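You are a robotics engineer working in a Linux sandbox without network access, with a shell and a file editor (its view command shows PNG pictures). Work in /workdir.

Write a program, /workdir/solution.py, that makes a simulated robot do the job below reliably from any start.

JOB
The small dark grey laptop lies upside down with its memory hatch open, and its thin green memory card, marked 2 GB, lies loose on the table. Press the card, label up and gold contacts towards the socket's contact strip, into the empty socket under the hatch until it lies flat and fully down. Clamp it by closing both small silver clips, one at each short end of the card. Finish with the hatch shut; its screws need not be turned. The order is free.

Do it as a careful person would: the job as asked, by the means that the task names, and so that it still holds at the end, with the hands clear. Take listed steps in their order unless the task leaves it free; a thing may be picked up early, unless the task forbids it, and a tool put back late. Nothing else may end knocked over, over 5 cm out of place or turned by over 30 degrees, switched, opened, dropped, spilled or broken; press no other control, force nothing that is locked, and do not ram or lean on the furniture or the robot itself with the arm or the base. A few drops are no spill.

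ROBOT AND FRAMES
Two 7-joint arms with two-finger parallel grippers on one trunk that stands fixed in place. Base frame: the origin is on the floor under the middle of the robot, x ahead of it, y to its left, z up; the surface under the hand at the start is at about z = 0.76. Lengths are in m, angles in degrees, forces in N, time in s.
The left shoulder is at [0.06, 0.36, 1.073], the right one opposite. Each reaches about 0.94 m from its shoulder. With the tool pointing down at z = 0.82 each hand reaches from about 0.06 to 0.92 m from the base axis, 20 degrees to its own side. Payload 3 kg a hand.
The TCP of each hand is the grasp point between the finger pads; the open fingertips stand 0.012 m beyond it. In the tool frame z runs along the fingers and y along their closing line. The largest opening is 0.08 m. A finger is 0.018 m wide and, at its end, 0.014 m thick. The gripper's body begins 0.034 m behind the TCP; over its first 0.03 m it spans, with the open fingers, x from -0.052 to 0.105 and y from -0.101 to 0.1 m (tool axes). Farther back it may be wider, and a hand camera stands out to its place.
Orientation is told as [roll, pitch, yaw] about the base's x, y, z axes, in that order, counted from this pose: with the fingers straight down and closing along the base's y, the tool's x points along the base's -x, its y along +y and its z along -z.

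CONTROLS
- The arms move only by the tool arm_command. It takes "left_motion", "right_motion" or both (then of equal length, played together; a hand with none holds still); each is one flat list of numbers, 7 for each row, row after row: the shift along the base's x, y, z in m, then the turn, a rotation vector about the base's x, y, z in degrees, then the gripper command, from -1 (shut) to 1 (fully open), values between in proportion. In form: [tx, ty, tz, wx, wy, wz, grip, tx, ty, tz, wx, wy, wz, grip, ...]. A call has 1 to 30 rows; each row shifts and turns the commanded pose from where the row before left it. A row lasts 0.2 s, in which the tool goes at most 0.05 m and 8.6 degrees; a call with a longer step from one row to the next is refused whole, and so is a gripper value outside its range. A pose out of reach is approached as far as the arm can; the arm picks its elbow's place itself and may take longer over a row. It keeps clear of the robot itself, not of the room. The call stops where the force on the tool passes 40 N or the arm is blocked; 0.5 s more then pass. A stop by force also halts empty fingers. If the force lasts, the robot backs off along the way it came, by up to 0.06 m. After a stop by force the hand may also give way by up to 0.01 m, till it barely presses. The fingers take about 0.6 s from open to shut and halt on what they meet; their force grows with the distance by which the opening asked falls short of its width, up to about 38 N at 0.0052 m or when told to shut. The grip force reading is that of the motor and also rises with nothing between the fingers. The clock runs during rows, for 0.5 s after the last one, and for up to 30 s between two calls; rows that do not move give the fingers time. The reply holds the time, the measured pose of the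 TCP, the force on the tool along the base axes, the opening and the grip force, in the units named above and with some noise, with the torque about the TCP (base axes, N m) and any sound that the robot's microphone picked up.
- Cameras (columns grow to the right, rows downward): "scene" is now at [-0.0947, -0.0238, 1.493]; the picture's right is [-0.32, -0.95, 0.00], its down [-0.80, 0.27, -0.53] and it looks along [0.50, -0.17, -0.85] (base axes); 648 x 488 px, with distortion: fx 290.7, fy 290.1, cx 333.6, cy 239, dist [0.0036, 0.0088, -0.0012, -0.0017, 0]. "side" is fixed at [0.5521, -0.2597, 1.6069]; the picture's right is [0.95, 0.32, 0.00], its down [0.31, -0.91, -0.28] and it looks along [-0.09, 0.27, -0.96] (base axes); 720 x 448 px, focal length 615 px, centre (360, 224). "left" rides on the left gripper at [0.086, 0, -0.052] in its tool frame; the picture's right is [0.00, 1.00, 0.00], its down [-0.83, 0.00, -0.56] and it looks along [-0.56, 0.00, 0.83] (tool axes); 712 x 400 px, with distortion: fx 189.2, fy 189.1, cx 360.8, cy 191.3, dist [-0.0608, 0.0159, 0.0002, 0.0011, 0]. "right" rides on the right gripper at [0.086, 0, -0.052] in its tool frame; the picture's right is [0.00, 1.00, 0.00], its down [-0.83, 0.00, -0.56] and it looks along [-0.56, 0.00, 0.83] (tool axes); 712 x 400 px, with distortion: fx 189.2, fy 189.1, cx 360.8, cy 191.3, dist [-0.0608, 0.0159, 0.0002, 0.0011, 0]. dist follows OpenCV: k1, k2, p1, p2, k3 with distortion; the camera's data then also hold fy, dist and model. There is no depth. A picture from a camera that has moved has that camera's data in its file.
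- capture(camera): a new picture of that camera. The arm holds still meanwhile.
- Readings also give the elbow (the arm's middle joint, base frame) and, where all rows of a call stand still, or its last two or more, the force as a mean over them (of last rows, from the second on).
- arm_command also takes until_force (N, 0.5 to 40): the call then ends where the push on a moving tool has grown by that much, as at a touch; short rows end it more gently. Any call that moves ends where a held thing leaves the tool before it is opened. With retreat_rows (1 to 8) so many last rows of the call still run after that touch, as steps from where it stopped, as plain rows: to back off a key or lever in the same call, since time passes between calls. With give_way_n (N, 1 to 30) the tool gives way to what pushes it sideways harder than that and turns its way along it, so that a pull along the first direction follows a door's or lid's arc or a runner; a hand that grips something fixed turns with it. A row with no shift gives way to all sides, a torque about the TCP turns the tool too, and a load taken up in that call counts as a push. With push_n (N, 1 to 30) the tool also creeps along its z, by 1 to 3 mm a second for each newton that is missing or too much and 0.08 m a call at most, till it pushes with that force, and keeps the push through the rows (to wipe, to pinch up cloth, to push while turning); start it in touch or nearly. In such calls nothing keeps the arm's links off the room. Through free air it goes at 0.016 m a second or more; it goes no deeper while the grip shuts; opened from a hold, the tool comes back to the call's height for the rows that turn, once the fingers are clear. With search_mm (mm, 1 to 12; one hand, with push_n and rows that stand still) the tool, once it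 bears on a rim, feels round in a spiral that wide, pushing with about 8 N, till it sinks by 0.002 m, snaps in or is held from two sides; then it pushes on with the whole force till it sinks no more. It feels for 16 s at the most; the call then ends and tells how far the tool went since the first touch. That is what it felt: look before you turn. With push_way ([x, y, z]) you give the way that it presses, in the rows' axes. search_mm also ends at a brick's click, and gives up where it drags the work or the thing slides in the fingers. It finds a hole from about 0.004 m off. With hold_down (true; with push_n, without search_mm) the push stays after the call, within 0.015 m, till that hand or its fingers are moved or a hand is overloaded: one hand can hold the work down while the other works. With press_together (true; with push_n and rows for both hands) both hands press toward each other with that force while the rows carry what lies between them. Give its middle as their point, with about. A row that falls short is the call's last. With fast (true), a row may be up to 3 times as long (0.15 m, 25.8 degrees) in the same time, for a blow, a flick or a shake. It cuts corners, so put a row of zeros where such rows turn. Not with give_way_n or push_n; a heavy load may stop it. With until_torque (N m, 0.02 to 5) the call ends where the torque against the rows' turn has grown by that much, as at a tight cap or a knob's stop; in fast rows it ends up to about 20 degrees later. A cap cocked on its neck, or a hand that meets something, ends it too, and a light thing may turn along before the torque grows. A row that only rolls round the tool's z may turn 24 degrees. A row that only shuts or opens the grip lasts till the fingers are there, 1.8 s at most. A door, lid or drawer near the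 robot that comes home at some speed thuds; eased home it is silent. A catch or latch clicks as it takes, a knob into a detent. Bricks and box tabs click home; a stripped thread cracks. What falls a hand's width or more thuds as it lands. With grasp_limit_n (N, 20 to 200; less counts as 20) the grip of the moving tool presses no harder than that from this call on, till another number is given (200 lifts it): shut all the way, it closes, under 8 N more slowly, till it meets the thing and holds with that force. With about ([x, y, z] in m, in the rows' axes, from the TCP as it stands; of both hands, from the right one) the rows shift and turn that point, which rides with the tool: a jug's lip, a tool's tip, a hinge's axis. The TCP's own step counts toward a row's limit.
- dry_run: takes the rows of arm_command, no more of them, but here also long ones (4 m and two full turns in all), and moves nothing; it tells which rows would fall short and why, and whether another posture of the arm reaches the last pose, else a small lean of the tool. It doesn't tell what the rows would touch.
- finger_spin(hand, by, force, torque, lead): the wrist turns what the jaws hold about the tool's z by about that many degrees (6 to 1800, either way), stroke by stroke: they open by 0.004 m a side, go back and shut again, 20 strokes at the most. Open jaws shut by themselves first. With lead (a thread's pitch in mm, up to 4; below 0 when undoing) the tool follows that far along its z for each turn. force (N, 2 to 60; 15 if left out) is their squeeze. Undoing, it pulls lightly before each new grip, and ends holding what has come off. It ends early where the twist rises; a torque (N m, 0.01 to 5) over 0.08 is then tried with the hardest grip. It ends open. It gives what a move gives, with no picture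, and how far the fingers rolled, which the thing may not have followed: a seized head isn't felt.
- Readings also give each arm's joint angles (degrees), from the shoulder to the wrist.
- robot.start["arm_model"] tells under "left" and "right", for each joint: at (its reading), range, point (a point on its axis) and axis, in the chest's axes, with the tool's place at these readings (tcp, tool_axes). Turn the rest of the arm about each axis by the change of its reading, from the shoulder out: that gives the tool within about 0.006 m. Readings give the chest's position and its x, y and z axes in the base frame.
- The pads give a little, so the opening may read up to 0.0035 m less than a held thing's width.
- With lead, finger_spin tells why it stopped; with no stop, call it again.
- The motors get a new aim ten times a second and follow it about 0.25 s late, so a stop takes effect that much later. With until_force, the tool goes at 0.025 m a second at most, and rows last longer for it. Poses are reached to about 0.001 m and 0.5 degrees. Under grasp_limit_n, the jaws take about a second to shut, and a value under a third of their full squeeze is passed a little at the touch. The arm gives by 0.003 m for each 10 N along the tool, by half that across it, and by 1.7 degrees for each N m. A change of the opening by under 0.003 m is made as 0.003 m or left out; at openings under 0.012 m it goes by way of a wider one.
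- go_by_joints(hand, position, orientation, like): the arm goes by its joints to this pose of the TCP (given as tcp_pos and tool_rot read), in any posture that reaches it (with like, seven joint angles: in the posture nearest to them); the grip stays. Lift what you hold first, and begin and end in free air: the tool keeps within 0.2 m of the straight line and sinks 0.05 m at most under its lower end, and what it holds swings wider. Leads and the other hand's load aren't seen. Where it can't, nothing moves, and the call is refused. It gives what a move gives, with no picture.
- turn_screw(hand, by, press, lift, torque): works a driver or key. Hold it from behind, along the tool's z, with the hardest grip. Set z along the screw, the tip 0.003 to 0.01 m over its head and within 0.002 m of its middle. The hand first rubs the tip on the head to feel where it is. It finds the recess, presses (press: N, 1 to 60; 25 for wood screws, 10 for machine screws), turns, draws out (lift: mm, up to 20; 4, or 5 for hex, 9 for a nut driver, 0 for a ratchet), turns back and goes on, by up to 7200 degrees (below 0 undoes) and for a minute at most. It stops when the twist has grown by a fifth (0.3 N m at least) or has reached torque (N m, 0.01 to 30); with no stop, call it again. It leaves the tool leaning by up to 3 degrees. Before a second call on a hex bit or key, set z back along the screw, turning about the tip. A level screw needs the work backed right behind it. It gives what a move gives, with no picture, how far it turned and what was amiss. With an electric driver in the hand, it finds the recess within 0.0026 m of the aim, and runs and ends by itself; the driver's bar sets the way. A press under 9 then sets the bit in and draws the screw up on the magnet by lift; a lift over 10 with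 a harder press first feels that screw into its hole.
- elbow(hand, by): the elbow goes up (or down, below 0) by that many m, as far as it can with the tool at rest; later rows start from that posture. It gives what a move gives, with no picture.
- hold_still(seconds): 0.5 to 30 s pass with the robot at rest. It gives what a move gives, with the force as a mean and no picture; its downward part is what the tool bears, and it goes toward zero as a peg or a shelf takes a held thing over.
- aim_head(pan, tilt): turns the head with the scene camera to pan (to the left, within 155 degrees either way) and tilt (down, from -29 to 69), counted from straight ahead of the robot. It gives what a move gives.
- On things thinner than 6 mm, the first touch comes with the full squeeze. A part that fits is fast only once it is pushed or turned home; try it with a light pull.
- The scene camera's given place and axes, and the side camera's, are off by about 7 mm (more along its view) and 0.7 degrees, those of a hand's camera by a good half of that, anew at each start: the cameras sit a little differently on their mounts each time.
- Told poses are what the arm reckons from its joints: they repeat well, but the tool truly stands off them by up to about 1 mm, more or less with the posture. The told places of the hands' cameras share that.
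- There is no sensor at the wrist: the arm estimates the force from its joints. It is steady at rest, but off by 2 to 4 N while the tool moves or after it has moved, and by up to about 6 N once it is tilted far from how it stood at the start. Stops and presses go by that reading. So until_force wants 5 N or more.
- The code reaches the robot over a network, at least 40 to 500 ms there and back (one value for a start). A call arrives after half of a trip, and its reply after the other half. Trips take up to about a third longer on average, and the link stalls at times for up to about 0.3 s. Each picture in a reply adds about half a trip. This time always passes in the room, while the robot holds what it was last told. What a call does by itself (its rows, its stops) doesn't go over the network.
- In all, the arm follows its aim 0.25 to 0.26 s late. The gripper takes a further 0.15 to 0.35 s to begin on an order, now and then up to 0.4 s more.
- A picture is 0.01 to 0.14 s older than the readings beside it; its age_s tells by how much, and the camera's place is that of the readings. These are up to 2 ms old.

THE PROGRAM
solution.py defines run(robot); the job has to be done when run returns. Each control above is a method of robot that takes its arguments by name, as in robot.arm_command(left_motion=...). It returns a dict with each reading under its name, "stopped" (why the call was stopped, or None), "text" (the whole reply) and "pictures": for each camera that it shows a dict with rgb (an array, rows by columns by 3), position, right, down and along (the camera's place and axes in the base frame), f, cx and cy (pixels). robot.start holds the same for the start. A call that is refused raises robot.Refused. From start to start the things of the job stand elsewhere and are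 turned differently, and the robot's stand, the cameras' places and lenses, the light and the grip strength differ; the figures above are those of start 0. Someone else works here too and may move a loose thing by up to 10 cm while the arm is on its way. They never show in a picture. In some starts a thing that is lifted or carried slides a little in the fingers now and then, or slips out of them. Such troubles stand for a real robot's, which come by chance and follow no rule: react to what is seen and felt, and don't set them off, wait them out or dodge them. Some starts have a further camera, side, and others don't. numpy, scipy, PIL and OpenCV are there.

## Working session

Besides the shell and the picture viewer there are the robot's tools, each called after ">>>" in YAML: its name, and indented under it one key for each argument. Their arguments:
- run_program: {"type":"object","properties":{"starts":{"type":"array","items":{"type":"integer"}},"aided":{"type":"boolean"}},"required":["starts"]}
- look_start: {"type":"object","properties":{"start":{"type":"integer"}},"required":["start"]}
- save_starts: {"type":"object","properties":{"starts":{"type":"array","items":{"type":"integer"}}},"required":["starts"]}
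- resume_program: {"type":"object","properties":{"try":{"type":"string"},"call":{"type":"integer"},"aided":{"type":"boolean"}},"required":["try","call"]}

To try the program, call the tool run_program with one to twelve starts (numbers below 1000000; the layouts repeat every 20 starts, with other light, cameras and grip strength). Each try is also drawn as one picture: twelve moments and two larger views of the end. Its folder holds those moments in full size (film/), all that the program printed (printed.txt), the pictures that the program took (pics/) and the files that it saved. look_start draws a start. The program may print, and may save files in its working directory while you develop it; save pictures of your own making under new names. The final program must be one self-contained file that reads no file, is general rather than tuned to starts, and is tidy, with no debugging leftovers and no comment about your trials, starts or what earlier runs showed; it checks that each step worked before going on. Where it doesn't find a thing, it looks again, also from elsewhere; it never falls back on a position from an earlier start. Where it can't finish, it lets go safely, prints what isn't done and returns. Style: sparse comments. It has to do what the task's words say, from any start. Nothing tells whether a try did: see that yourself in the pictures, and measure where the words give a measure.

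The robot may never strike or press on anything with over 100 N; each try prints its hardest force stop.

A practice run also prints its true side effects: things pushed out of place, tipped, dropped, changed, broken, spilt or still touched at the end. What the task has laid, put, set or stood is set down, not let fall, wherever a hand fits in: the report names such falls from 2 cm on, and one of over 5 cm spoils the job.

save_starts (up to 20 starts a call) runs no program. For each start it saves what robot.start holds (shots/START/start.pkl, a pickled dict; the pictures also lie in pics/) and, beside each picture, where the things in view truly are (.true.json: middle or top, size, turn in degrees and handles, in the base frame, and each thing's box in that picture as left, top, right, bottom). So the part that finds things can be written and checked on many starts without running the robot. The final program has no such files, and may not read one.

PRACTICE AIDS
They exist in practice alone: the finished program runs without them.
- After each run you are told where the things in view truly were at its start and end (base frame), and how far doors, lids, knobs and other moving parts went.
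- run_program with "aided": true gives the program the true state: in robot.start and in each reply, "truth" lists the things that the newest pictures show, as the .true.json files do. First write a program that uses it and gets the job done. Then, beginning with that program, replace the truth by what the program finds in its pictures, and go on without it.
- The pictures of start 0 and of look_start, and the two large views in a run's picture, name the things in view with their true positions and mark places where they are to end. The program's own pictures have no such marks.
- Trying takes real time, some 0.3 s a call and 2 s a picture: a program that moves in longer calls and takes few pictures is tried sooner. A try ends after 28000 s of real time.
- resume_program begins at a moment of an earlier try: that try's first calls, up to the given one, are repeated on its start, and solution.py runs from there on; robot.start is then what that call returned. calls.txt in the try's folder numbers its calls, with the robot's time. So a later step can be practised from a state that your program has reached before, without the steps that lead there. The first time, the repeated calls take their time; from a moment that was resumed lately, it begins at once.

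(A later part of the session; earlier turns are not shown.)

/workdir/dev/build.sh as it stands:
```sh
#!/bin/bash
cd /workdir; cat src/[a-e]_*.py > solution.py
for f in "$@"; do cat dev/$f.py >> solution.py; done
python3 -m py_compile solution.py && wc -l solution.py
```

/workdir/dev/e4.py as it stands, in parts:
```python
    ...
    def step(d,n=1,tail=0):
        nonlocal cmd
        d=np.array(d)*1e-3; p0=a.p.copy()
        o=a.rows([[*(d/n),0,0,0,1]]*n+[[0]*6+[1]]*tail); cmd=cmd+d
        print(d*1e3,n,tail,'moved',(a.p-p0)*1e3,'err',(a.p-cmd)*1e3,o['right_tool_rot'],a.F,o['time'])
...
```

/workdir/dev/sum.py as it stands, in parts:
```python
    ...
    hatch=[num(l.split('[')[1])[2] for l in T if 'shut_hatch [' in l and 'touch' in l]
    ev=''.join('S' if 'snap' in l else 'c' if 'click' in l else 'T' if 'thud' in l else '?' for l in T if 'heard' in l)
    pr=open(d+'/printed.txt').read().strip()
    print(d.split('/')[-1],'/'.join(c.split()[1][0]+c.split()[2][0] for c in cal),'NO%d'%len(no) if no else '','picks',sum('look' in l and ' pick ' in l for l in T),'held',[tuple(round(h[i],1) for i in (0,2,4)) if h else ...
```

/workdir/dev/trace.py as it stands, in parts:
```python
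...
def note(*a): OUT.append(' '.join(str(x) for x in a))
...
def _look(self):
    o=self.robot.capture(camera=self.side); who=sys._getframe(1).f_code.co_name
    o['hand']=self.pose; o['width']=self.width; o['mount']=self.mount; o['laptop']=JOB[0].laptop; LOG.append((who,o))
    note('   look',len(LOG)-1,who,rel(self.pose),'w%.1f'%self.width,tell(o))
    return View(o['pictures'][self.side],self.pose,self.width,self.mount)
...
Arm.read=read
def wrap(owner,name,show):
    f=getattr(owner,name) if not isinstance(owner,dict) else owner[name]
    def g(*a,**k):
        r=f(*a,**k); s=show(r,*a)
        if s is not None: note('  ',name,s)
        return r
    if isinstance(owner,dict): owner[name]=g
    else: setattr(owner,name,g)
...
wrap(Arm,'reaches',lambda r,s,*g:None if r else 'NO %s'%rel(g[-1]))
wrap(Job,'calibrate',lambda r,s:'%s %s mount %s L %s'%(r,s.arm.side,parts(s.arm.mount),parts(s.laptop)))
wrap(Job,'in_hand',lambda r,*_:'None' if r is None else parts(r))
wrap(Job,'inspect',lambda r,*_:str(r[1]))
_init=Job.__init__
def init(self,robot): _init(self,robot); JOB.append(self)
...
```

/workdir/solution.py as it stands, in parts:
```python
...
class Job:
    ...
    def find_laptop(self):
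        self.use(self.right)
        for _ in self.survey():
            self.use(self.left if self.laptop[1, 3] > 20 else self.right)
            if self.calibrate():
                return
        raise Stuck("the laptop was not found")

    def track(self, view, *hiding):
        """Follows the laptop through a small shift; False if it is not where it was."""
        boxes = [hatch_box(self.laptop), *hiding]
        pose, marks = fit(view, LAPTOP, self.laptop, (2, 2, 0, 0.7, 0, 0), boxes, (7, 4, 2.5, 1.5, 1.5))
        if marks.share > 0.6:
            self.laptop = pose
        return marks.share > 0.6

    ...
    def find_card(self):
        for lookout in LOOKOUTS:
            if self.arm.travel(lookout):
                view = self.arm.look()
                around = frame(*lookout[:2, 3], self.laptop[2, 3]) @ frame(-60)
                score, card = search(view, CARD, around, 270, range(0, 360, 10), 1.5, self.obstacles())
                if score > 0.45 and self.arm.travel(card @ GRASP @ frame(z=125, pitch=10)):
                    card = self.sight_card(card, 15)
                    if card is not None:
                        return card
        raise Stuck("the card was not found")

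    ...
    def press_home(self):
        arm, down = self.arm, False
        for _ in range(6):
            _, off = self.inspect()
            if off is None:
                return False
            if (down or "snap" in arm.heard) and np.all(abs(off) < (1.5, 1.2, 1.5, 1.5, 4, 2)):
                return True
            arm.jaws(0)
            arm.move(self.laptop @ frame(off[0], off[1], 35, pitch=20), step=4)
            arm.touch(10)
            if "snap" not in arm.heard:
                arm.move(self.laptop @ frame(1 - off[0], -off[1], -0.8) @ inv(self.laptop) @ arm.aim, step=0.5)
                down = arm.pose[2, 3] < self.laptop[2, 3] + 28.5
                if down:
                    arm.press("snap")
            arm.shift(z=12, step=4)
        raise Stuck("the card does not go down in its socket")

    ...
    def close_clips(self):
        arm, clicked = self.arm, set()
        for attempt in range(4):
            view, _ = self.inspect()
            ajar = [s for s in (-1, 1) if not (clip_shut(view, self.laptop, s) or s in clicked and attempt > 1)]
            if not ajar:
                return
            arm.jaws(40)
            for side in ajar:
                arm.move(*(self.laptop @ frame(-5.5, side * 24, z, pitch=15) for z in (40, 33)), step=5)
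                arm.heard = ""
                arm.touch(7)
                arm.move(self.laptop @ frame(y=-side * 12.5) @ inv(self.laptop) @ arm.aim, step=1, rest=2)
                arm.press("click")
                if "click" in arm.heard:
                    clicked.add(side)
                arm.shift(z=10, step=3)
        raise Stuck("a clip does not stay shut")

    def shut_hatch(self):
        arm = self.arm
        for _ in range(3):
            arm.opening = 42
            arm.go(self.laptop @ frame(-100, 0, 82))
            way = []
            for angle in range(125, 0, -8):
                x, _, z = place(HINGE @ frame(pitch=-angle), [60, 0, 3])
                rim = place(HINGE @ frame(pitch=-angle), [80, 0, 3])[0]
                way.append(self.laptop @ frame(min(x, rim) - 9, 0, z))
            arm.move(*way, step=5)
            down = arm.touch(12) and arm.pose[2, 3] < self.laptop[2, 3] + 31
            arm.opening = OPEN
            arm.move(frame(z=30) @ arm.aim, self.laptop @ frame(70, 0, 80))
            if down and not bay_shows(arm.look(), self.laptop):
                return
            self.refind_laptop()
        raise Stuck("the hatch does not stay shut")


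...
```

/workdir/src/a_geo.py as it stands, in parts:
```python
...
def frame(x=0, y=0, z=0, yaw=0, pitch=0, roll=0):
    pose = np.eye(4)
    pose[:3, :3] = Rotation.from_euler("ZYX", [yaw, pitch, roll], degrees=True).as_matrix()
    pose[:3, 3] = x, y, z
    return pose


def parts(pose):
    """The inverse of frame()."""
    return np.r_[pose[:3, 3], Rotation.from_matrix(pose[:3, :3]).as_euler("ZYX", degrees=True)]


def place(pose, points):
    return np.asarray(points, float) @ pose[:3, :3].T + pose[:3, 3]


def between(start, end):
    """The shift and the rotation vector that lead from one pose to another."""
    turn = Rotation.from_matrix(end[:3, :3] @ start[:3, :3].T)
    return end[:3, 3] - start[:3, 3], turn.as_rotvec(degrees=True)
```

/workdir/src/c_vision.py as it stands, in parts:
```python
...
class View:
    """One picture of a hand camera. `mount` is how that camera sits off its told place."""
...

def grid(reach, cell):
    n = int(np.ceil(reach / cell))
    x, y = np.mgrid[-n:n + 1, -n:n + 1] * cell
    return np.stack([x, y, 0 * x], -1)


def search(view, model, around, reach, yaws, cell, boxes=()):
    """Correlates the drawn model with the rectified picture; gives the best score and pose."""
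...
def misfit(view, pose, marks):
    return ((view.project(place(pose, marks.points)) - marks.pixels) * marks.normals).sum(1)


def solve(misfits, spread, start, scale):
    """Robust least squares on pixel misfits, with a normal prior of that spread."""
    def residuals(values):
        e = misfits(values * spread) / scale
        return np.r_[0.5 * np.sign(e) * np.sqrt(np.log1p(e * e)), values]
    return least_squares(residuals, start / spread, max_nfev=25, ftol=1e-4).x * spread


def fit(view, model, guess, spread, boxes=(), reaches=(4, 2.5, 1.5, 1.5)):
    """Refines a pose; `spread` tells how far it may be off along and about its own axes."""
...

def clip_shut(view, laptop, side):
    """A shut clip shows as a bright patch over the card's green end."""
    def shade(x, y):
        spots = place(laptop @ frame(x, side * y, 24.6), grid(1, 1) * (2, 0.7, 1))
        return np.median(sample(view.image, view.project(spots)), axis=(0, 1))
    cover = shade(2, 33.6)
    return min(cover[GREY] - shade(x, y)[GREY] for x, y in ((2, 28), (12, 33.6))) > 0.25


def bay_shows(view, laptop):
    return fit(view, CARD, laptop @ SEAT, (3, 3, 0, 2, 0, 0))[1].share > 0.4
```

```bash
cd /workdir && cat > src/b_model.py <<'EOF'


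TABLE = 760
TOP = 26  # the laptop's upturned underside
OPEN = 80  # the jaws' widest opening
HINGE = frame(-25, 0, 27)
HATCH = HINGE @ frame(pitch=-118)
SEAT = frame(10, 0, 20.3)
GREY, YELLOW = 0, 1

# A rectangle of one colour. Those with a contrast (channel, sign) give edges to fit.
Patch = namedtuple("Patch", "x0 x1 y0 y1 z colour contrast", defaults=[None])
Box = namedtuple("Box", "pose low high")

LAPTOP = [
    Patch(-20, 89, -128, 128, TOP, (70, 72, 78)),
    Patch(-89, -20, 85, 128, TOP, (70, 72, 78)),
    Patch(-89, -20, -128, -85, TOP, (70, 72, 78)),
    Patch(-17, 41, -113, -70, TOP, (58, 56, 58)),  # vents
    Patch(-20.4, 40.6, -50.6, 50.6, 25, (25, 32, 32), (GREY, -1)),  # bay
    Patch(-15, 22, -42, 42, 17, (48, 75, 60)),  # main board
    Patch(25.4, 31.05, -37.1, 37.3, 24.5, (200, 200, 200), (GREY, 1)),  # contact strip
    Patch(-15, 34.9, 71.1, 105.05, 26.6, (195, 195, 198), (GREY, 1)),  # type label
]
CARD = [
    Patch(-15, 15, -33.8, 33.8, 2.4, (48, 92, 62)),
    Patch(12.3, 15.3, -31.7, 31.7, 2.4, (185, 155, 65), (YELLOW, 1)),  # contacts
    Patch(-11.1, 8.7, -31.2, 31.2, 3.8, (52, 52, 58)),  # chips
    Patch(-8.7, 5.3, -20, 20, 4.1, (195, 195, 198), (GREY, 1)),  # label
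]


def hand_boxes(hand, width):
    half = width / 2
    boxes = [Box(hand, (-23, -103, 44), (31, 103, 130)), Box(hand, (20, -22, 58), (54, 22, 100))]
    for side in (hand, hand @ frame(yaw=180)):
        boxes += [Box(side, (-9.5, half, 0), (9.5, half + 14.5, 20)),
                  Box(side, (-10.5, half + 4, 12), (10.5, half + 27, 46))]
    return boxes


def hatch_box(laptop):
    return Box(laptop @ HATCH, (-1, -57, -2), (84, 57, 3))


def body_box(laptop):
    return Box(laptop, (-89, -128, 0), (89, 128, TOP))


def bay_box(laptop):
    return Box(laptop, (-25, -50, 0), (40, 50, 40))


def card_box(card):
    return Box(card, (-15.5, -34.3, 0), (15.5, 34.3, 4.2))


def inside(box, points, margin=0):
    local = place(inv(box.pose), points)
    return np.all((local + margin > box.low) & (local - margin < box.high), -1)


def hand_fits(hand, laptop):
    """Whether the open hand can sink to this pose without meeting the laptop or its hatch."""
    hatch = place(laptop @ HATCH @ frame(42), grid(56, 4) * (0.75, 1, 0))
    solid = [place(laptop @ frame(z=TOP - 6), grid(128, 4) * (0.7, 1, 0))]
    solid += [hatch - (0, 0, z) for z in range(0, 100, 10)]
    boxes = [*hand_boxes(hand, OPEN), Box(hand, (-106, -45, 64), (0, 45, 100))]
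    return not any(inside(box, points, 4).any() for box in boxes for points in solid)
EOF
python3 - <<'EOF'
s=open('/workdir/src/c_vision.py').read()
g='''def grid(reach, cell):
    n = int(np.ceil(reach / cell))
    x, y = np.mgrid[-n:n + 1, -n:n + 1] * cell
    return np.stack([x, y, 0 * x], -1)
'''
assert g in s
s=s.replace(g+"\n\n","")
open('/workdir/src/c_vision.py','w').write(s)
open('/workdir/src/a_geo.py','a').write('''

def wrap(angle):
    return (angle + 180) % 360 - 180


'''+g)
EOF
cat > src/d_arm.py <<'EOF'


TCP = frame(z=12)
CLEAR = TABLE + 125  # fingertips at this height pass over the open hatch


class Failed(Exception):
    pass


class Arm:
    """One hand, steered by the pose of its fingertips."""

    def __init__(self, robot, side):
        self.robot, self.side = robot, side
        self.heard, self.mount, self.calibrated = "", np.eye(4), False
        self.read(robot.start)
        self.aim, self.opening = self.pose, self.width

    def read(self, reply):
        roll, pitch, yaw = reply[self.side + "_tool_rot"]
        tcp = np.array(reply[self.side + "_tcp_pos"]) * 1000
        self.pose = frame(*tcp, yaw, pitch, roll) @ inv(TCP)
        self.force = np.array(reply[self.side + "_contact_force"], float)
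        self.width = reply[self.side + "_grip_width"] * 1000

    def call(self, tool, **arguments):
        reply = tool(**arguments)
        self.heard += " ".join(line for line in reply["text"].splitlines() if line.startswith("heard"))
        return reply

    def look(self):
        picture = self.call(self.robot.capture, camera=self.side)["pictures"][self.side]
        return View(picture, self.pose, self.width, self.mount)

    def rows(self, goals, step, turn_step):
        grip, rows = np.clip(self.opening / 40 - 1, -1, 1), []
        for start, end in zip([self.aim, *goals], goals):
            shift, turn = between(start @ TCP, end @ TCP)
            n = int(np.ceil(max(norm(shift) / step, norm(turn) / turn_step, 1)))
            rows += [[*shift / n / 1000, *turn / n, grip]] * n
        return np.array(rows)

    def reaches(self, *goals):
        motion = {self.side + "_motion": self.rows(goals, 1000, 180).ravel().tolist()}
        return "fall short" not in self.call(self.robot.dry_run, **motion)["text"]

    def send(self, goals, step, rest=1, **options):
        """Plays a path and tells whether it ran to its end."""
        rows = self.rows([*goals, *goals[-1:] * rest], step, 7.5 if step > 10 else 3)
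        for i in range(0, len(rows), 30):
            motion = {self.side + "_motion": rows[i:i + 30].ravel().tolist()}
            reply = self.call(self.robot.arm_command, **motion, **options)
            self.read(reply)
            if reply["stopped"] or "out of reach" in reply["text"]:
                self.aim = self.pose
                return False
        self.aim = goals[-1]
        return True

    def move(self, *goals, step=8, **options):
        if not self.send(goals, step, **options):
            raise Failed("the arm was blocked or at the end of its reach")

    def shift(self, x=0, y=0, z=0, **options):
        self.move(frame(x, y, z) @ self.aim, **options)

    def jaws(self, opening, rest=4, **options):
        self.opening = opening
        self.move(self.aim, rest=rest, **options)

    def touch(self, depth):
        """Sinks slowly until the fingers meet something."""
        start = self.aim
        if self.send([frame(z=-depth) @ start], 0.5, 0, until_force=5):
            raise Failed("the fingers met nothing where they should have")
        self.aim = frame(z=self.pose[2, 3] - start[2, 3]) @ start

    def press(self, done, most=22):
        """Presses down in small steps until done, easing off any sideways push."""
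        start, before = self.aim, self.force
        for _ in range(8):
            push = self.force - before
            if done() or push[2] > most:
                break
            self.shift(*np.clip(push[:2] * 0.4, -1, 1), -2, rest=2)
        self.move(frame(z=1) @ start, step=3)

    def rise(self):
        if self.aim[2, 3] < CLEAR - 2:
            self.shift(z=CLEAR - self.aim[2, 3], step=10, rest=0)

    def travel(self, goal):
        """Goes over the top of things, turning whichever way the wrist allows; False if out of reach."""
        self.rise()
        start, end = parts(self.aim), parts(goal)
        end[2] = max(end[2], CLEAR)
        short = wrap(end[3] - start[3])
        for turn in (short, short - np.copysign(360, short)):
            end[3] = start[3] + turn
            way = [frame(*p) for p in np.linspace(start, end, 2 + int(abs(turn) / 30))[1:]]
            if self.reaches(*way, goal):
                self.move(*way, step=30)
                self.aim = frame(*(self.pose - self.aim)[:3, 3] / 2) @ self.aim  # undoes drift
                if goal[2, 3] < CLEAR - 2:
                    self.move(goal)
                return True
        return False

    def go(self, goal):
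        if not self.travel(goal):
            raise Failed("a place is out of reach")
EOF
cat > src/e_job.py <<'EOF'


LOOKOUTS = [frame(x, y, TABLE + 260, pitch=15)
            for x, y in ((540, 0), (420, 0), (640, 0), (500, 200), (500, -200))]
SIGHTS = [frame(25, 0, 125, pitch=25), frame(50, 70, 125, 60, 12), frame(110, 0, 125),
          frame(50, -70, 125, -60, 12), frame(-20, 0, 125, pitch=10), frame(90, 0, 42)]
OVER_BAY = frame(5, 0, 48, pitch=20)
GRASP = frame(-8)  # behind the card's middle, so that its contact edge stands out
TRIES = 6


class Job:
    def __init__(self, robot):
        self.robot = robot
        self.left, self.right = Arm(robot, "left"), Arm(robot, "right")
        self.arm = self.laptop = self.picked_at = None

    def use(self, arm):
        if arm is not self.arm:
            idle, y = (self.left, 450) if arm is self.right else (self.right, -450)
            idle.go(frame(450, y, TABLE + 350))
            self.arm = arm
        arm.opening = OPEN

    def local(self, pose):
        return parts(inv(self.laptop) @ pose)

    def slide(self, x, y, z, **options):
        """Shifts the hand along the laptop's axes."""
        self.arm.shift(*self.laptop[:3, :3] @ (x, y, z), **options)

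    def tip_at(self, x, y, z, lean, yaw=0):
        """The pose that has the lowest edge of the leaning fingertips at this place of the laptop."""
        return self.laptop @ frame(x, y, z, yaw, lean) @ frame(-9 * np.sign(lean))

    def tip_height(self):
        return place(inv(self.laptop) @ self.arm.pose, [[9, 0, 0], [-9, 0, 0]])[:, 2].min()

    def find_laptop(self):
        self.use(self.arm or self.right)
        for lookout in LOOKOUTS:
            if not self.arm.travel(lookout):
                continue
            around = frame(*lookout[:2, 3], TABLE if self.laptop is None else self.laptop[2, 3])
            score, laptop = search(self.arm.look(), LAPTOP, around, 300, range(0, 360, 6), 3)
            if score < 0.35:
                continue
            self.laptop = laptop
            if abs(laptop[1, 3]) > 25:
                self.use(self.left if laptop[1, 3] > 0 else self.right)
            if not self.arm.calibrated:
                self.calibrate()
            if self.arm.calibrated and self.arm.travel(self.laptop @ SIGHTS[0]) and self.track(self.arm.look()):
                return
        raise Failed("the laptop was not found")

    def calibrate(self):
        """Solves the laptop's pose and the camera's mount together, from several sides and a touch."""
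        arm, sightings, boxes = self.arm, [], [hatch_box(self.laptop)]
        for sight in SIGHTS:
            if sight is SIGHTS[-1] and len(sightings) < 3:
                return
            if arm.travel(self.laptop @ sight):
                view = arm.look()
                _, guess = max((search(view, LAPTOP, self.laptop @ frame(z=z), 30, (-3, 0, 3), 1.5, boxes)
                                for z in (-12, -6, 0, 6, 12)), key=lambda found: found[0])
                _, marks = fit(view, LAPTOP, guess, (5, 5, 5, 2, 1, 1), boxes)
                if marks.share > 0.6:
                    sightings.append((view, marks))
        _, self.laptop, error = adjust(sightings, self.laptop, 2)
        if error < 0.8 and max(abs(self.local(view.hand)[3]) for view, _ in sightings) > 45:
            arm.move(self.laptop @ frame(68, 0, TOP + 8))
            arm.touch(16)
            self.laptop = self.laptop @ frame(z=self.tip_height() - TOP - 0.35)
            arm.mount, self.laptop, error = adjust(sightings, self.laptop, 0.05)
            arm.calibrated = True

    def track(self, view, *hiding):
        """Follows the laptop through a small shift; False if it is not where it was."""
        boxes = [hatch_box(self.laptop), *hiding]
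        pose, marks = fit(view, LAPTOP, self.laptop, (2, 2, 0, 0.7, 0, 0), boxes, (7, 4, 2.5, 1.5, 1.5))
        if marks.share > 0.55:
            self.laptop = pose
        return marks.share > 0.55

    def sight_card(self, guess, reach):
        view, boxes = self.arm.look(), [hatch_box(self.laptop)]
        _, pose = search(view, CARD, guess, reach, range(-12, 13, 4), 1, boxes)
        pose, marks = fit(view, CARD, pose, (3, 3, 0.3, 5, 0, 0), boxes)
        return pose if marks.share > 0.55 else None

    def find_card(self):
        """Looks for the card on the table and on the laptop, and makes sure from close by."""
        hatch, body, yaws = hatch_box(self.laptop), body_box(self.laptop), range(0, 360, 10)
        for lookout in LOOKOUTS:
            if not self.arm.travel(lookout):
                continue
            view, around = self.arm.look(), frame(lookout[0, 3] - 60, lookout[1, 3], self.laptop[2, 3])
            found = [search(view, CARD, around, 270, yaws, 1.5, [hatch, body])]
            score, card = search(view, CARD, self.laptop @ frame(z=TOP), 120, yaws, 1.5, [hatch])
            if inside(body, card[:3, 3], 1):
                found.append((score, card))
            for score, card in sorted(found, key=lambda f: -f[0]):
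                x, y = self.local(card)[:2]
                if score > 0.45 and self.arm.travel(self.laptop @ frame(x + 30, y, 125, pitch=10)):
                    card = self.sight_card(card, 15)
                    if card is not None:
                        return card
        raise Failed("the card was not found")

    def pick(self, card):
        """Takes the card by its short ends and gives its pose in the hand."""
        arm = self.arm
        arm.go(card @ GRASP @ frame(z=40))
        for height in (10, 5):
            card = self.sight_card(card, 4)
            if card is None:
                raise Failed("the card has moved")
            arm.move(card @ GRASP @ frame(z=height))
        arm.touch(12)
        if arm.pose[2, 3] > card[2, 3] + 2:
            raise Failed("the fingers came down on something")
        arm.shift(z=0.5)
        self.picked_at = arm.aim
        arm.jaws(72)
        arm.jaws(0, rest=7, grasp_limit_n=20)
        return self.in_hand(arm.look(), inv(GRASP) @ frame(z=-0.4), (3, 1, 0.3, 0.3, 0, 0))

    def in_hand(self, view, held, spread=(1.5, 0.3, 1, 0.3, 4, 0.3)):
        pose, marks = fit(view, CARD, view.hand @ held, spread)
        held = inv(view.hand) @ pose
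        x, _, z, _, pitch, _ = parts(held)
        if not 64 < self.arm.width < 70 or marks.share < 0.55 or x < 4 or abs(z) > 4 or abs(pitch) > 10:
            raise Failed("the card has slipped in the fingers")
        return held

    def put_back(self):
        arm = self.arm
        if self.picked_at is not None and arm.opening == 0 and arm.width > 20:
            arm.go(frame(z=12) @ self.picked_at)
            arm.touch(18)
            arm.jaws(OPEN)
        self.picked_at = None

    def lay_in(self, held):
        """Lowers the contact edge between the socket's rails, leaning it on one of them to line it up."""
        arm = self.arm

        def edge_at(x, y, z, roll=0):
            hand = frame(x, y, z, roll=roll) @ frame(pitch=25) @ inv(held @ frame(15))
            above_rim = max(TOP + 1.5 - place(hand, [9, 0, 0])[2], 0)
            return self.laptop @ frame(z=above_rim) @ hand

        arm.go(edge_at(30, 0, 120))
        for edge in ((25, 0, 60), (15, 0, 33), (15, 0, 33)):
            view = arm.look()
            held = self.in_hand(view, held)
            if not self.track(view, card_box(view.hand @ held)):
                raise Failed("the laptop has moved")
            arm.move(edge_at(*edge))
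        arm.move(edge_at(19.5, 1.8, 28, 3), step=3)
        arm.send([edge_at(19.5, 1.8, 23.3, 3)], 0.7, until_force=6)
        arm.move(edge_at(19.5, -1.8, 23.3, 3), step=0.7)
        arm.send([edge_at(19.5, -1.8, 21.3)], 0.5, until_force=6)
        arm.move(edge_at(19.5, -1, 21.3), edge_at(23.3, -1, 21.3), step=0.7)
        arm.jaws(71.5, rest=5)
        self.picked_at = None
        self.slide(4, 0, 14, step=4)

    def inspect(self):
        """Looks into the bay; gives the picture and the card's offset from its seat."""
        arm, over = self.arm, self.laptop @ OVER_BAY
        arm.opening = OPEN
        if norm(between(arm.aim, over)[0]) < 40:
            arm.move(over, rest=3)
        else:
            arm.go(over)
        view = arm.look()
        _, guess = search(view, CARD, self.laptop @ SEAT @ frame(z=2), 40, range(-40, 41, 5), 1)
        card, marks = fit(view, CARD, guess, (2, 2, 2, 4, 4, 3))
        if not self.track(view, card_box(card)):
            raise Failed("the laptop has moved")
        if marks.share < 0.55:
            raise Failed("the card does not lie in the bay")
        return view, parts(inv(self.laptop @ SEAT) @ card)

    def snapped(self):
        return self.arm.heard.rfind("snap") > self.arm.heard.rfind("pop")

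    def press_home(self):
        """Drags the card to its seat under the shut fingertips and presses it down."""
        arm, presses = self.arm, 0
        for _ in range(10):
            _, off = self.inspect()
            if (self.snapped() or presses > 2) and np.all(abs(off) < (2, 1.5, 2, 2.5, 5, 2.5)):
                return
            turn = np.clip(-off[3], -24, 24)
            arm.jaws(0)
            arm.move(self.tip_at(8.5 + off[0], off[1], 34, 20, -turn / 2), step=4)
            arm.touch(16)
            if not self.snapped():
                arm.move(self.tip_at(9.5, 0, self.tip_height() - 0.8, 20, turn / 2), step=0.5)
                if self.tip_height() < 25.5:
                    arm.press(self.snapped)
                    presses += 1
            arm.shift(z=12, step=3)
        raise Failed("the card does not go down in its socket")

    def seat_card(self):
        card = self.find_card()
        if not inside(bay_box(self.laptop), card[:3, 3]):
            if not hand_fits(card @ GRASP, self.laptop):
                raise Failed("the card lies too near the hatch")
            self.lay_in(self.pick(card))
        self.press_home()

    def close_clip(self, side):
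        """Sweeps one fingertip over the clip towards the card; tells whether it clicked."""
        arm, clicks = self.arm, self.arm.heard.count("click")

        def clicked():
            return arm.heard.count("click") > clicks

        arm.move(self.tip_at(3.2, side * 24, 38, 15), self.tip_at(3.2, side * 24, 31, 15), step=5)
        arm.touch(11)
        self.slide(0, -side * 12.5, 0.2, step=0.6, rest=2)
        arm.press(clicked)
        arm.shift(z=10, step=3)
        return clicked()

    def close_clips(self):
        clicked = set()
        for done in range(4):
            view, _ = self.inspect()
            ajar = [s for s in (-1, 1) if not (clip_shut(view, self.laptop, s) or (done > 1 and s in clicked))]
            if not ajar:
                if not self.snapped():
                    self.press_home()
                return
            self.arm.jaws(40)
            clicked.update([side for side in ajar if self.close_clip(side)])
        raise Failed("a clip does not stay shut")

    def shut_hatch(self):
        """Pushes the hatch over from behind and follows it down; its height tells that it is shut."""
        arm, way = self.arm, []
        for angle in range(125, 0, -8):
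            (x, _, z), (rim, _, _) = place(HINGE @ frame(pitch=-angle), [[60, 0, 3], [80, 0, 3]])
            way.append(self.laptop @ frame(min(x, rim) - 9, 0, z))
        for _ in range(3):
            arm.opening = 42
            arm.go(self.laptop @ frame(-100, 0, 82))
            if arm.send(way, 5):
                arm.touch(16)
                arm.press(lambda: self.tip_height() < 30.8, 12)
                down = self.tip_height() < 32
            else:
                down = False
            arm.opening = OPEN
            arm.go(self.laptop @ SIGHTS[2])
            if bay_shows(arm.look(), self.laptop):
                break
            if down:
                return
        raise Failed("the hatch does not stay shut")

    def insist(self, step):
        """Runs a step; after a failed check it lets go, looks again and starts the step anew."""
        for tries in range(TRIES):
            try:
                if tries:
                    self.put_back()
                if tries or self.laptop is None:
                    self.find_laptop()
                return step()
            except (Failed, self.robot.Refused):
                if tries == TRIES - 1:
                    raise

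    def withdraw(self):
        try:
            self.put_back()
            self.arm.rise()
            self.arm.travel(LOOKOUTS[0])
        except (Failed, self.robot.Refused) as why:
            print("The hand could not draw back:", why)


def run(robot):
    job = Job(robot)
    steps = {"seat the card": job.seat_card, "close the clips": job.close_clips, "shut the hatch": job.shut_hatch}
    try:
        for name in list(steps):
            job.insist(steps[name])
            del steps[name]
    except (Failed, robot.Refused) as why:
        print(f"Not done: {', '.join(steps)} ({why}).")
    job.withdraw()
EOF
python3 - <<'EOF'
s=open('/workdir/src/c_vision.py').read()
s=s.replace('''def clip_shut(''','''def adjust(sightings, laptop, height_spread):
    """The camera mount and laptop pose that fit all sightings, and the worst one's misfit."""
    def misfits(change):
        pose, back = laptop @ frame(*change[6:]), inv(frame(*change[:6]))
        return [misfit(view, view.eye @ back @ inv(view.eye) @ pose, marks) for view, marks in sightings]
    spread, change = np.r_[5, 5, 5, 0.6, 0.6, 0.6, 20, 20, height_spread, 4], np.zeros(10)
    for scale in (3, 0.5):
        change = solve(lambda c: np.concatenate(misfits(c)), spread, change, scale)
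    return frame(*change[:6]), laptop @ frame(*change[6:]), max(np.median(abs(e)) for e in misfits(change))


def clip_shut(''')
open('/workdir/src/c_vision.py','w').write(s)
s=open('/workdir/dev/trace.py').read()
s=s.replace("def wrap(","def trace(").replace("\nwrap(","\ntrace(")
s=s.replace("o=self.robot.capture(camera=self.side);","o=self.call(self.robot.capture,camera=self.side);")
s=s.replace("%(r,s.arm.side,","%(s.arm.calibrated,s.arm.side,")
s=s.replace("_init=Job.__init__","""trace(globals(),'adjust',lambda r,*_:'%s %s %.2f'%(parts(r[0]),parts(r[1]),r[2]))
def finit(self,why): Exception.__init__(self,why); note('FAILED',why,'in',sys._getframe(1).f_code.co_name)
Failed.__init__=finit
_init=Job.__init__""")
open('/workdir/dev/trace.py','w').write(s)
s=open('/workdir/dev/sum.py').read()
s=s.replace("hatch,pr)","hatch,pr,[l[7:] for l in T if l.startswith('FAILED')] or '')").replace("'c' if 'click' in l","'P' if 'pop' in l else 'c' if 'click' in l")
open('/workdir/dev/sum.py','w').write(s)
EOF
dev/build.sh trace
```

```text
751 solution.py
```

>>> run_program:
  starts: [116,203,202,204]

```text
start 116: the program ran to its end; ended at 200 s after 103 calls; force stops 0; side effects: none; picture: runs/030_start116/film.png
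truly, at the start (base frame, m): small laptop middle [0.57, 0.1, 0.773], turned 90.0 degrees; memory hatch middle [0.525, 0.1, 0.825], turned to 118.2 degrees (shut 0.0, open 120.0); kitchen scale middle [0.47, 0.38, 0.769], turned -90.0 degrees; kitchen scale tare button middle [0.384, 0.325, 0.779], slid to -0.0 (shut 0.0, open 0.002); drinking glass middle [0.68, 0.56, 0.815], turned 90.0 degrees; pliers middle [0.797, -0.017, 0.768], turned 100.0 degrees; memory module middle [0.41, 0.15, 0.762], turned 90.0 degrees; water beaker middle [0.81, 0.57, 0.825], turned 90.0 degrees; microfibre cloth middle [0.899, 0.301, 0.763], its own corners [[1.076, 0.144, 0.763], [1.055, 0.467, 0.764], [0.732, 0.452, 0.763], [0.753, 0.13, 0.765]], 100% lying open
truly, at the end (base frame, m): small laptop middle [0.57, 0.098, 0.773], turned 90.0 degrees; memory hatch middle [0.588, 0.098, 0.788], turned to 1.1 degrees (shut 0.0, open 120.0); left hatch screw middle [0.617, 0.058, 0.791], turned to 0.0 degrees (shut 0.0, open 1440.0); memory module middle [0.579, 0.098, 0.782], turned 92.0 degrees; right hatch screw middle [0.617, 0.138, 0.791], turned to 0.0 degrees (shut 0.0, open 1440.0); pliers middle [0.797, -0.017, 0.768], turned 100.0 degrees; kitchen scale tare button middle [0.384, 0.325, 0.779], slid to -0.0 (shut 0.0, open 0.002)
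truly, parts that move: memory hatch turns from 0 (shut) to 120 (open) degrees: 118.2 at the start, 1.1 to 118.7 on the way, 1.1 at the end; kitchen scale tare button slides from 0 (shut) to 2 (open) mm: -0 at the start, -0 to -0 on the way, -0 at the end; left memory clip turns from 0 (shut) to 65 (open) degrees: 65 at the start, -0 to 65 on the way, -0 at the end; right memory clip turns from 0 (shut) to 65 (open) degrees: 65 at the start, -0 to 65 on the way, -0 at the end; left hatch screw turns from 0 (shut) to 1440 (open) degrees: -0 at the start, -0 to -0 on the way, 0 at the end; right hatch screw turns from 0 (shut) to 1440 (open) degrees: -0 at the start, -0 to -0 on the way, 0 at the end

start 203: the program ran to its end; ended at 214 s after 103 calls; force stops 0; side effects: none; picture: runs/030_start203/film.png
truly, at the start (base frame, m): small laptop middle [0.62, 0.0, 0.773], turned 90.0 degrees; left memory clip middle [0.622, -0.039, 0.782], turned to 65.0 degrees (shut 0.0, open 65.0); right memory clip middle [0.622, 0.04, 0.782], turned to 65.0 degrees (shut 0.0, open 65.0); memory hatch middle [0.575, 0.0, 0.825], turned to 118.2 degrees (shut 0.0, open 120.0); kitchen scale tare button middle [0.434, 0.225, 0.779], slid to -0.0 (shut 0.0, open 0.002); kitchen scale middle [0.52, 0.28, 0.769], turned -90.0 degrees; memory module middle [0.46, 0.05, 0.762], turned 90.0 degrees
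truly, at the end (base frame, m): small laptop middle [0.62, -0.001, 0.773], turned 90.0 degrees; left memory clip middle [0.622, -0.037, 0.784], turned to -0.0 degrees (shut 0.0, open 65.0); right memory clip middle [0.622, 0.034, 0.784], turned to -0.0 degrees (shut 0.0, open 65.0); memory hatch middle [0.638, -0.001, 0.788], turned to 1.1 degrees (shut 0.0, open 120.0); memory module middle [0.63, -0.001, 0.782], turned 89.0 degrees; kitchen scale tare button middle [0.434, 0.225, 0.779], slid to -0.0 (shut 0.0, open 0.002); kitchen scale middle [0.52, 0.28, 0.769], turned -90.0 degrees; drinking glass middle [0.73, 0.46, 0.815], turned 90.0 degrees; pliers middle [0.847, -0.117, 0.768], turned 100.0 degrees
truly, parts that move: left memory clip turns from 0 (shut) to 65 (open) degrees: 65 at the start, -0 to 65 on the way, -0 at the end; right memory clip turns from 0 (shut) to 65 (open) degrees: 65 at the start, -0 to 65 on the way, -0 at the end; memory hatch turns from 0 (shut) to 120 (open) degrees: 118.2 at the start, 1.1 to 119.3 on the way, 1.1 at the end; kitchen scale tare button slides from 0 (shut) to 2 (open) mm: -0 at the start, -0 to -0 on the way, -0 at the end; left hatch screw turns from 0 (shut) to 1440 (open) degrees: -0 at the start, -0 to -0 on the way, 0 at the end; right hatch screw turns from 0 (shut) to 1440 (open) degrees: -0 at the start, -0 to -0 on the way, 0 at the end

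start 202: the program ran to its end; ended at 183 s after 105 calls; force stops 0; side effects: none; picture: runs/030_start202/film.png
truly, at the start (base frame, m): small laptop middle [0.57, 0.0, 0.773], turned 90.0 degrees; memory hatch middle [0.525, 0.0, 0.825], turned to 118.2 degrees (shut 0.0, open 120.0); kitchen scale tare button middle [0.384, 0.225, 0.779], slid to -0.0 (shut 0.0, open 0.002); kitchen scale middle [0.47, 0.28, 0.769], turned -90.0 degrees; memory module middle [0.41, 0.05, 0.762], turned 90.0 degrees; drinking glass middle [0.68, 0.46, 0.815], turned 90.0 degrees; pliers middle [0.797, -0.117, 0.768], turned 100.0 degrees
truly, at the end (base frame, m): small laptop middle [0.572, -0.001, 0.773], turned 90.0 degrees; memory hatch middle [0.59, -0.001, 0.788], turned to 1.1 degrees (shut 0.0, open 120.0); memory module middle [0.582, -0.001, 0.782], turned 89.0 degrees; kitchen scale tare button middle [0.384, 0.225, 0.779], slid to -0.0 (shut 0.0, open 0.002); kitchen scale middle [0.47, 0.28, 0.769], turned -90.0 degrees; drinking glass middle [0.68, 0.46, 0.815], turned 90.0 degrees; pliers middle [0.797, -0.117, 0.768], turned 100.0 degrees
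truly, parts that move: memory hatch turns from 0 (shut) to 120 (open) degrees: 118.2 at the start, 1.1 to 119.3 on the way, 1.1 at the end; kitchen scale tare button slides from 0 (shut) to 2 (open) mm: -0 at the start, -0 to -0 on the way, -0 at the end; left memory clip turns from 0 (shut) to 65 (open) degrees: 65 at the start, -0 to 65 on the way, -0 at the end; right memory clip turns from 0 (shut) to 65 (open) degrees: 65 at the start, -0 to 65 on the way, -0 at the end; left hatch screw turns from 0 (shut) to 1440 (open) degrees: -0 at the start, -0 to -0 on the way, 0 at the end; spray bottle trigger turns from 0 (shut) to 20 (open) degrees: -0 at the start, -0 to -0 on the way, -0 at the end; right hatch screw turns from 0 (shut) to 1440 (open) degrees: -0 at the start, -0 to -0 on the way, 0 at the end

start 204: the program ran to its end; ended at 196 s after 105 calls; force stops 1, the hardest at 40 N; side effects: none; picture: runs/030_start204/film.png
truly, at the start (base frame, m): small laptop middle [0.47, 0.05, 0.773], turned 90.0 degrees; memory hatch middle [0.425, 0.05, 0.825], turned to 118.2 degrees (shut 0.0, open 120.0); drinking glass middle [0.58, 0.51, 0.815], turned 90.0 degrees; pliers middle [0.697, -0.067, 0.768], turned 100.0 degrees; spray bottle trigger middle [0.898, -0.181, 0.985], turned to -0.0 degrees (shut 0.0, open 20.0); water beaker middle [0.71, 0.52, 0.825], turned 90.0 degrees; kitchen scale middle [0.37, 0.33, 0.769], turned -90.0 degrees; spray bottle middle [0.88, -0.15, 0.895], turned 120.0 degrees; microfibre cloth middle [0.799, 0.251, 0.763], its own corners [[0.976, 0.094, 0.763], [0.955, 0.417, 0.764], [0.632, 0.402, 0.763], [0.653, 0.08, 0.765]], 100% lying open; kitchen scale tare button middle [0.284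, 0.275, 0.779], slid to -0.0 (shut 0.0, open 0.002)
truly, at the end (base frame, m): small laptop middle [0.47, 0.049, 0.773], turned 90.0 degrees; memory hatch middle [0.488, 0.049, 0.788], turned to 1.1 degrees (shut 0.0, open 120.0); left hatch screw middle [0.517, 0.009, 0.791], turned to 0.0 degrees (shut 0.0, open 1440.0); right hatch screw middle [0.517, 0.089, 0.791], turned to 0.0 degrees (shut 0.0, open 1440.0); memory module middle [0.48, 0.049, 0.782], turned 90.0 degrees; pliers middle [0.697, -0.067, 0.768], turned 100.0 degrees; spray bottle trigger middle [0.898, -0.181, 0.985], turned to -0.0 degrees (shut 0.0, open 20.0); spray bottle middle [0.88, -0.15, 0.895], turned 120.0 degrees; microfibre cloth middle [0.799, 0.251, 0.763], its own corners [[0.976, 0.094, 0.763], [0.955, 0.417, 0.764], [0.632, 0.402, 0.763], [0.653, 0.08, 0.765]], 100% lying open
truly, parts that move: memory hatch turns from 0 (shut) to 120 (open) degrees: 118.2 at the start, 1.1 to 119.2 on the way, 1.1 at the end; spray bottle trigger turns from 0 (shut) to 20 (open) degrees: -0 at the start, -0 to -0 on the way, -0 at the end; kitchen scale tare button slides from 0 (shut) to 2 (open) mm: -0 at the start, -0 to -0 on the way, -0 at the end; left memory clip turns from 0 (shut) to 65 (open) degrees: 65 at the start, 0.1 to 65 on the way, 0.1 at the end; right memory clip turns from 0 (shut) to 65 (open) degrees: 65 at the start, 0.1 to 65 on the way, 0.1 at the end; left hatch screw turns from 0 (shut) to 1440 (open) degrees: -0 at the start, -0 to -0 on the way, 0 at the end; right hatch screw turns from 0 (shut) to 1440 (open) degrees: -0 at the start, -0 to -0 on the way, 0 at the end
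```

```bash
cd /workdir && python3 dev/sum.py 030 | sed 's/  */ /g'; grep -h -e adjust -e 'calibrate .*touch' runs/030*/verbose.txt | sed 's/  */ /g' | cut -c1-120
```

```text
030_start116 Tl picks 1 held [(7.8, -0.4, 0.0), (8.1, -0.3, -1.8)] insp 4 [-1.1 0.2 -0. 1.2 -3. 0.4] minsh 0.81 0.83 F4 Scc [29.75] 
030_start202 Tr picks 1 held [(8.2, -0.5, -0.0), (8.7, -0.5, -1.4)] insp 4 [-2. 0. 0.6 -1. -3.8 1.1] minsh 0.81 0.87 F9 Scc [30.05] 
030_start203 Tr picks 1 held [(7.9, -0.5, -0.0), (8.2, -0.8, 0.2)] insp 4 [-1.7 -0. -0.4 -1.6 -1.6 0. ] minsh 0.83 0.93 F8 Scc [29.84] 
030_start204 Tl picks 1 held [(8.0, -0.5, -0.0), (8.2, -0.7, -0.7)] insp 4 [-0.6 0. -0. -0.3 -1.2 0.4] minsh 0.80 0.89 F5 Scc [29.88] 
 adjust [-2.6 1.65 2.48 -0.07 -0.2 0.14] [569.82 99.89 760.28 -0.04 0. 0. ] 0.25
 t53.0 calibrate [67.98 -0.24 26.12 0.14 0. 0. ] F [1.6 0. 2.8] w80.1 stopped in row 21 (left hand): touch
 adjust [-2.6 1.51 2.65 -0.06 -0.2 0.12] [569.82 99.89 760.05 -0.04 0. 0. ] 0.25
 adjust [-0.7 2.54 1.43 0.24 -0.13 -0.15] [569.61 -0.36 759.63 -0.02 0. 0. ] 0.24
 t44.7 calibrate [67.89 0.27 26.37 0.12 0. 0. ] F [-2.5 2.4 1.2] w79.9 stopped in row 20 (right hand): touch
 adjust [-0.71 2.55 1.42 0.24 -0.13 -0.15] [569.61 -0.35 759.65 -0.02 0. 0. ] 0.24
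 adjust [ 0.43 1.36 -1.16 0.31 0.2 -0.26] [619.82 -0.01 760.74 -0.03 0. 0. ] 0.30
 t53.3 calibrate [68.58 -0.46 25.46 -0.07 0. 0. ] F [-0.3 2.8 0.5] w80.0 stopped in row 25 (right hand): touch
 adjust [ 0.36 0.81 -0.49 0.33 0.21 -0.32] [619.84 0. 759.86 -0.03 0. 0. ] 0.30
 adjust [-0.2 -2.74 -1.61 0.31 0.01 -0.06] [469.8 50.25 760.04 -0.14 0. 0. ] 0.27
 t53.2 calibrate [68.06 -0.98 26.16 0.04 0.2 0. ] F [0.3 0.5 0.1] w79.9 stopped in row 23 (left hand): touch
 adjust [-0.21 -2.88 -1.46 0.31 0.01 -0.08] [469.8 50.25 759.82 -0.14 0. 0. ] 0.29
```

```bash
cd /workdir && grep -B4 -A2 -m1 'stops so far' runs/030_start204/verbose.txt | sed 's/  */ /g' | cut -c1-330; echo;  sed 's/  */ /g' runs/030_start116/verbose.txt | grep -e lay_in -e press_home -e 'inspect \[' -e slide | tail -26 | cut -c1-130; grep -c . runs/030_start204/calls.txt; grep ' t' runs/030_start116/verbose.txt | grep -m1 press_home; sed -n 60,72p runs/030_start116/calls.txt
```

```text
 t147.2 close_clip [ -4.5 -11.42 28.3 0.12 15.2 -0.3 ] F [-2.5 0.6 3.1] w39.8 heard: click
 t148.4 close_clip [ -4.6 -11.4 29.1 0.12 15.2 -0.2 ] F [ 0.1 -0.3 -0.2] w40.0 
 t150.1 close_clip [ -4.7 -11.4 39.3 0.12 15.2 -0.2 ] F [ 0.2 0. -1.3] w40.0 
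 t153.1 close_clip [-4.61 23.8 33.7 0.12 15.2 -0.2 ] F [2.2 1.1 0.4] w40.0 
 t155.9 close_clip [-4.31 24.12 28.9 0.12 15.2 -0.1 ] F [ 0.1 1.3 -0.7] w40.0 stops so far: 1, the hardest at 40 N | stopped in row 11 (left hand): the force on the tool passed its limit at 40 N (the readings are from after the stop); the commanded pose is now the measured one
 t161.3 slide [-4.51 11.4 29.4 0.12 15.2 -0.2 ] F [-0.7 1.6 -1. ] w40.0 stops so far: 1, the hardest at 40 N
 t162.7 close_clip [-4.61 10.82 28.2 0.12 15.2 -0.1 ] F [-0.9 -0.7 1.5] w39.8 heard: click | stops so far: 1, the hardest at 40 N

 t98.1 lay_in [-5.86 -0.42 43.95 -0.16 26.9 -0.3 ] F [ 0.2 -1.8 2.1] w66.8 
 t99.7 lay_in [-1.56 0.89 38.86 1.64 26.8 3.4 ] F [-0.4 -0.7 1.5] w66.8 
 t102.0 lay_in [-1.56 0.79 33.66 1.64 26.8 3.4 ] F [0.4 0.5 1. ] w66.8 
 t104.2 lay_in [-1.26 -1.81 33.76 1.84 26.8 3.5 ] F [1.1 2.8 2. ] w66.8 
 t106.2 lay_in [-1.46 -2.27 31.85 0.24 26.9 0.1 ] F [0.3 0.3 1. ] w66.8 
 t108.7 lay_in [ 2.34 -1.97 31.85 0.24 26.9 0.1 ] F [-0.3 -0.5 1.9] w66.8 
 t111.2 lay_in [ 2.34 -1.97 31.95 0.24 26.9 0.1 ] F [-0.2 -0.5 1.9] w71.8 
 t113.0 slide [ 5.64 -2.16 45.45 0.24 26.9 0.1 ] F [ 0.4 -2.1 0.8] w71.8 
 t115.0 inspect [ 4.3 -0.58 48.29 0.24 20.3 0. ] F [ 0.7 -0.6 1.4] w79.8 
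 look 16 inspect [ 4.3 -0.58 48.29 0.24 20.3 0. ] w79.8 
 inspect [-1.12 0.18 -0.03 1.23 -2.96 0.35]
 t120.8 press_home [ 4.44 1.13 48.29 0.39 20.3 0. ] F [ 0.8 -0.5 1.5] w0.0 
 t122.6 press_home [-2.05 -0.43 37.59 0.89 20.3 0. ] F [ 0.8 -1.1 2.9] w0.0 
 t128.4 press_home [-1.65 -0.43 27.29 0.89 20.3 0. ] F [ 0.9 -0.7 3.1] w0.0 heard: snap | stopped in row 25 (left hand): touch
 t130.2 press_home [-2.05 -0.43 39.19 0.89 20.3 0. ] F [1.2 0.3 0.2] w0.0 
 t132.0 inspect [ 4.25 -0.15 48.39 0.09 20.3 0. ] F [ 1.5 -0.8 1.5] w79.8 
 look 17 inspect [ 4.25 -0.15 48.39 0.09 20.3 0. ] w79.8 
 inspect [-0.92 0.01 0.18 0.84 -2.41 0.08]
 t134.3 inspect [ 4.13 -0.54 48.39 0.05 20.3 0. ] F [ 1.5 -0.7 1.4] w79.8 
 look 18 inspect [ 4.13 -0.54 48.39 0.05 20.3 0. ] w79.8 
 inspect [-0.95 0.03 0.13 1. -1.55 -0.25]
 t150.2 slide [ -6.18 -11.56 28.47 0.15 15.3 -0.1 ] F [ 2.7 -1.5 1.9] w40.3 heard: click
 t165.1 slide [-6.04 10.84 28.77 0.15 15.3 -0.1 ] F [0.1 0. 2. ] w40.3 heard: click
 t170.0 inspect [ 4.25 -0.91 47.67 0.15 20. 0. ] F [-0.2 -0.9 1. ] w80.1 
 look 19 inspect [ 4.25 -0.91 47.67 0.15 20. 0. ] w80.1 
 inspect [-0.7 0.15 -0.24 1. -2.13 0.66]
105
      t120.8 press_home [ 4.44  1.13 48.29  0.39 20.3   0.  ] F [ 0.8 -0.5  1.5] w0.0 
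60 99.7 s arm_command
61 102.0 s arm_command
62 104.2 s arm_command
63 106.2 s arm_command
64 108.7 s arm_command
65 111.2 s arm_command
66 113.0 s arm_command
67 115.0 s arm_command
68 115.2 s capture
69 120.8 s arm_command
70 122.6 s arm_command
71 128.4 s arm_command
72 130.2 s arm_command
```

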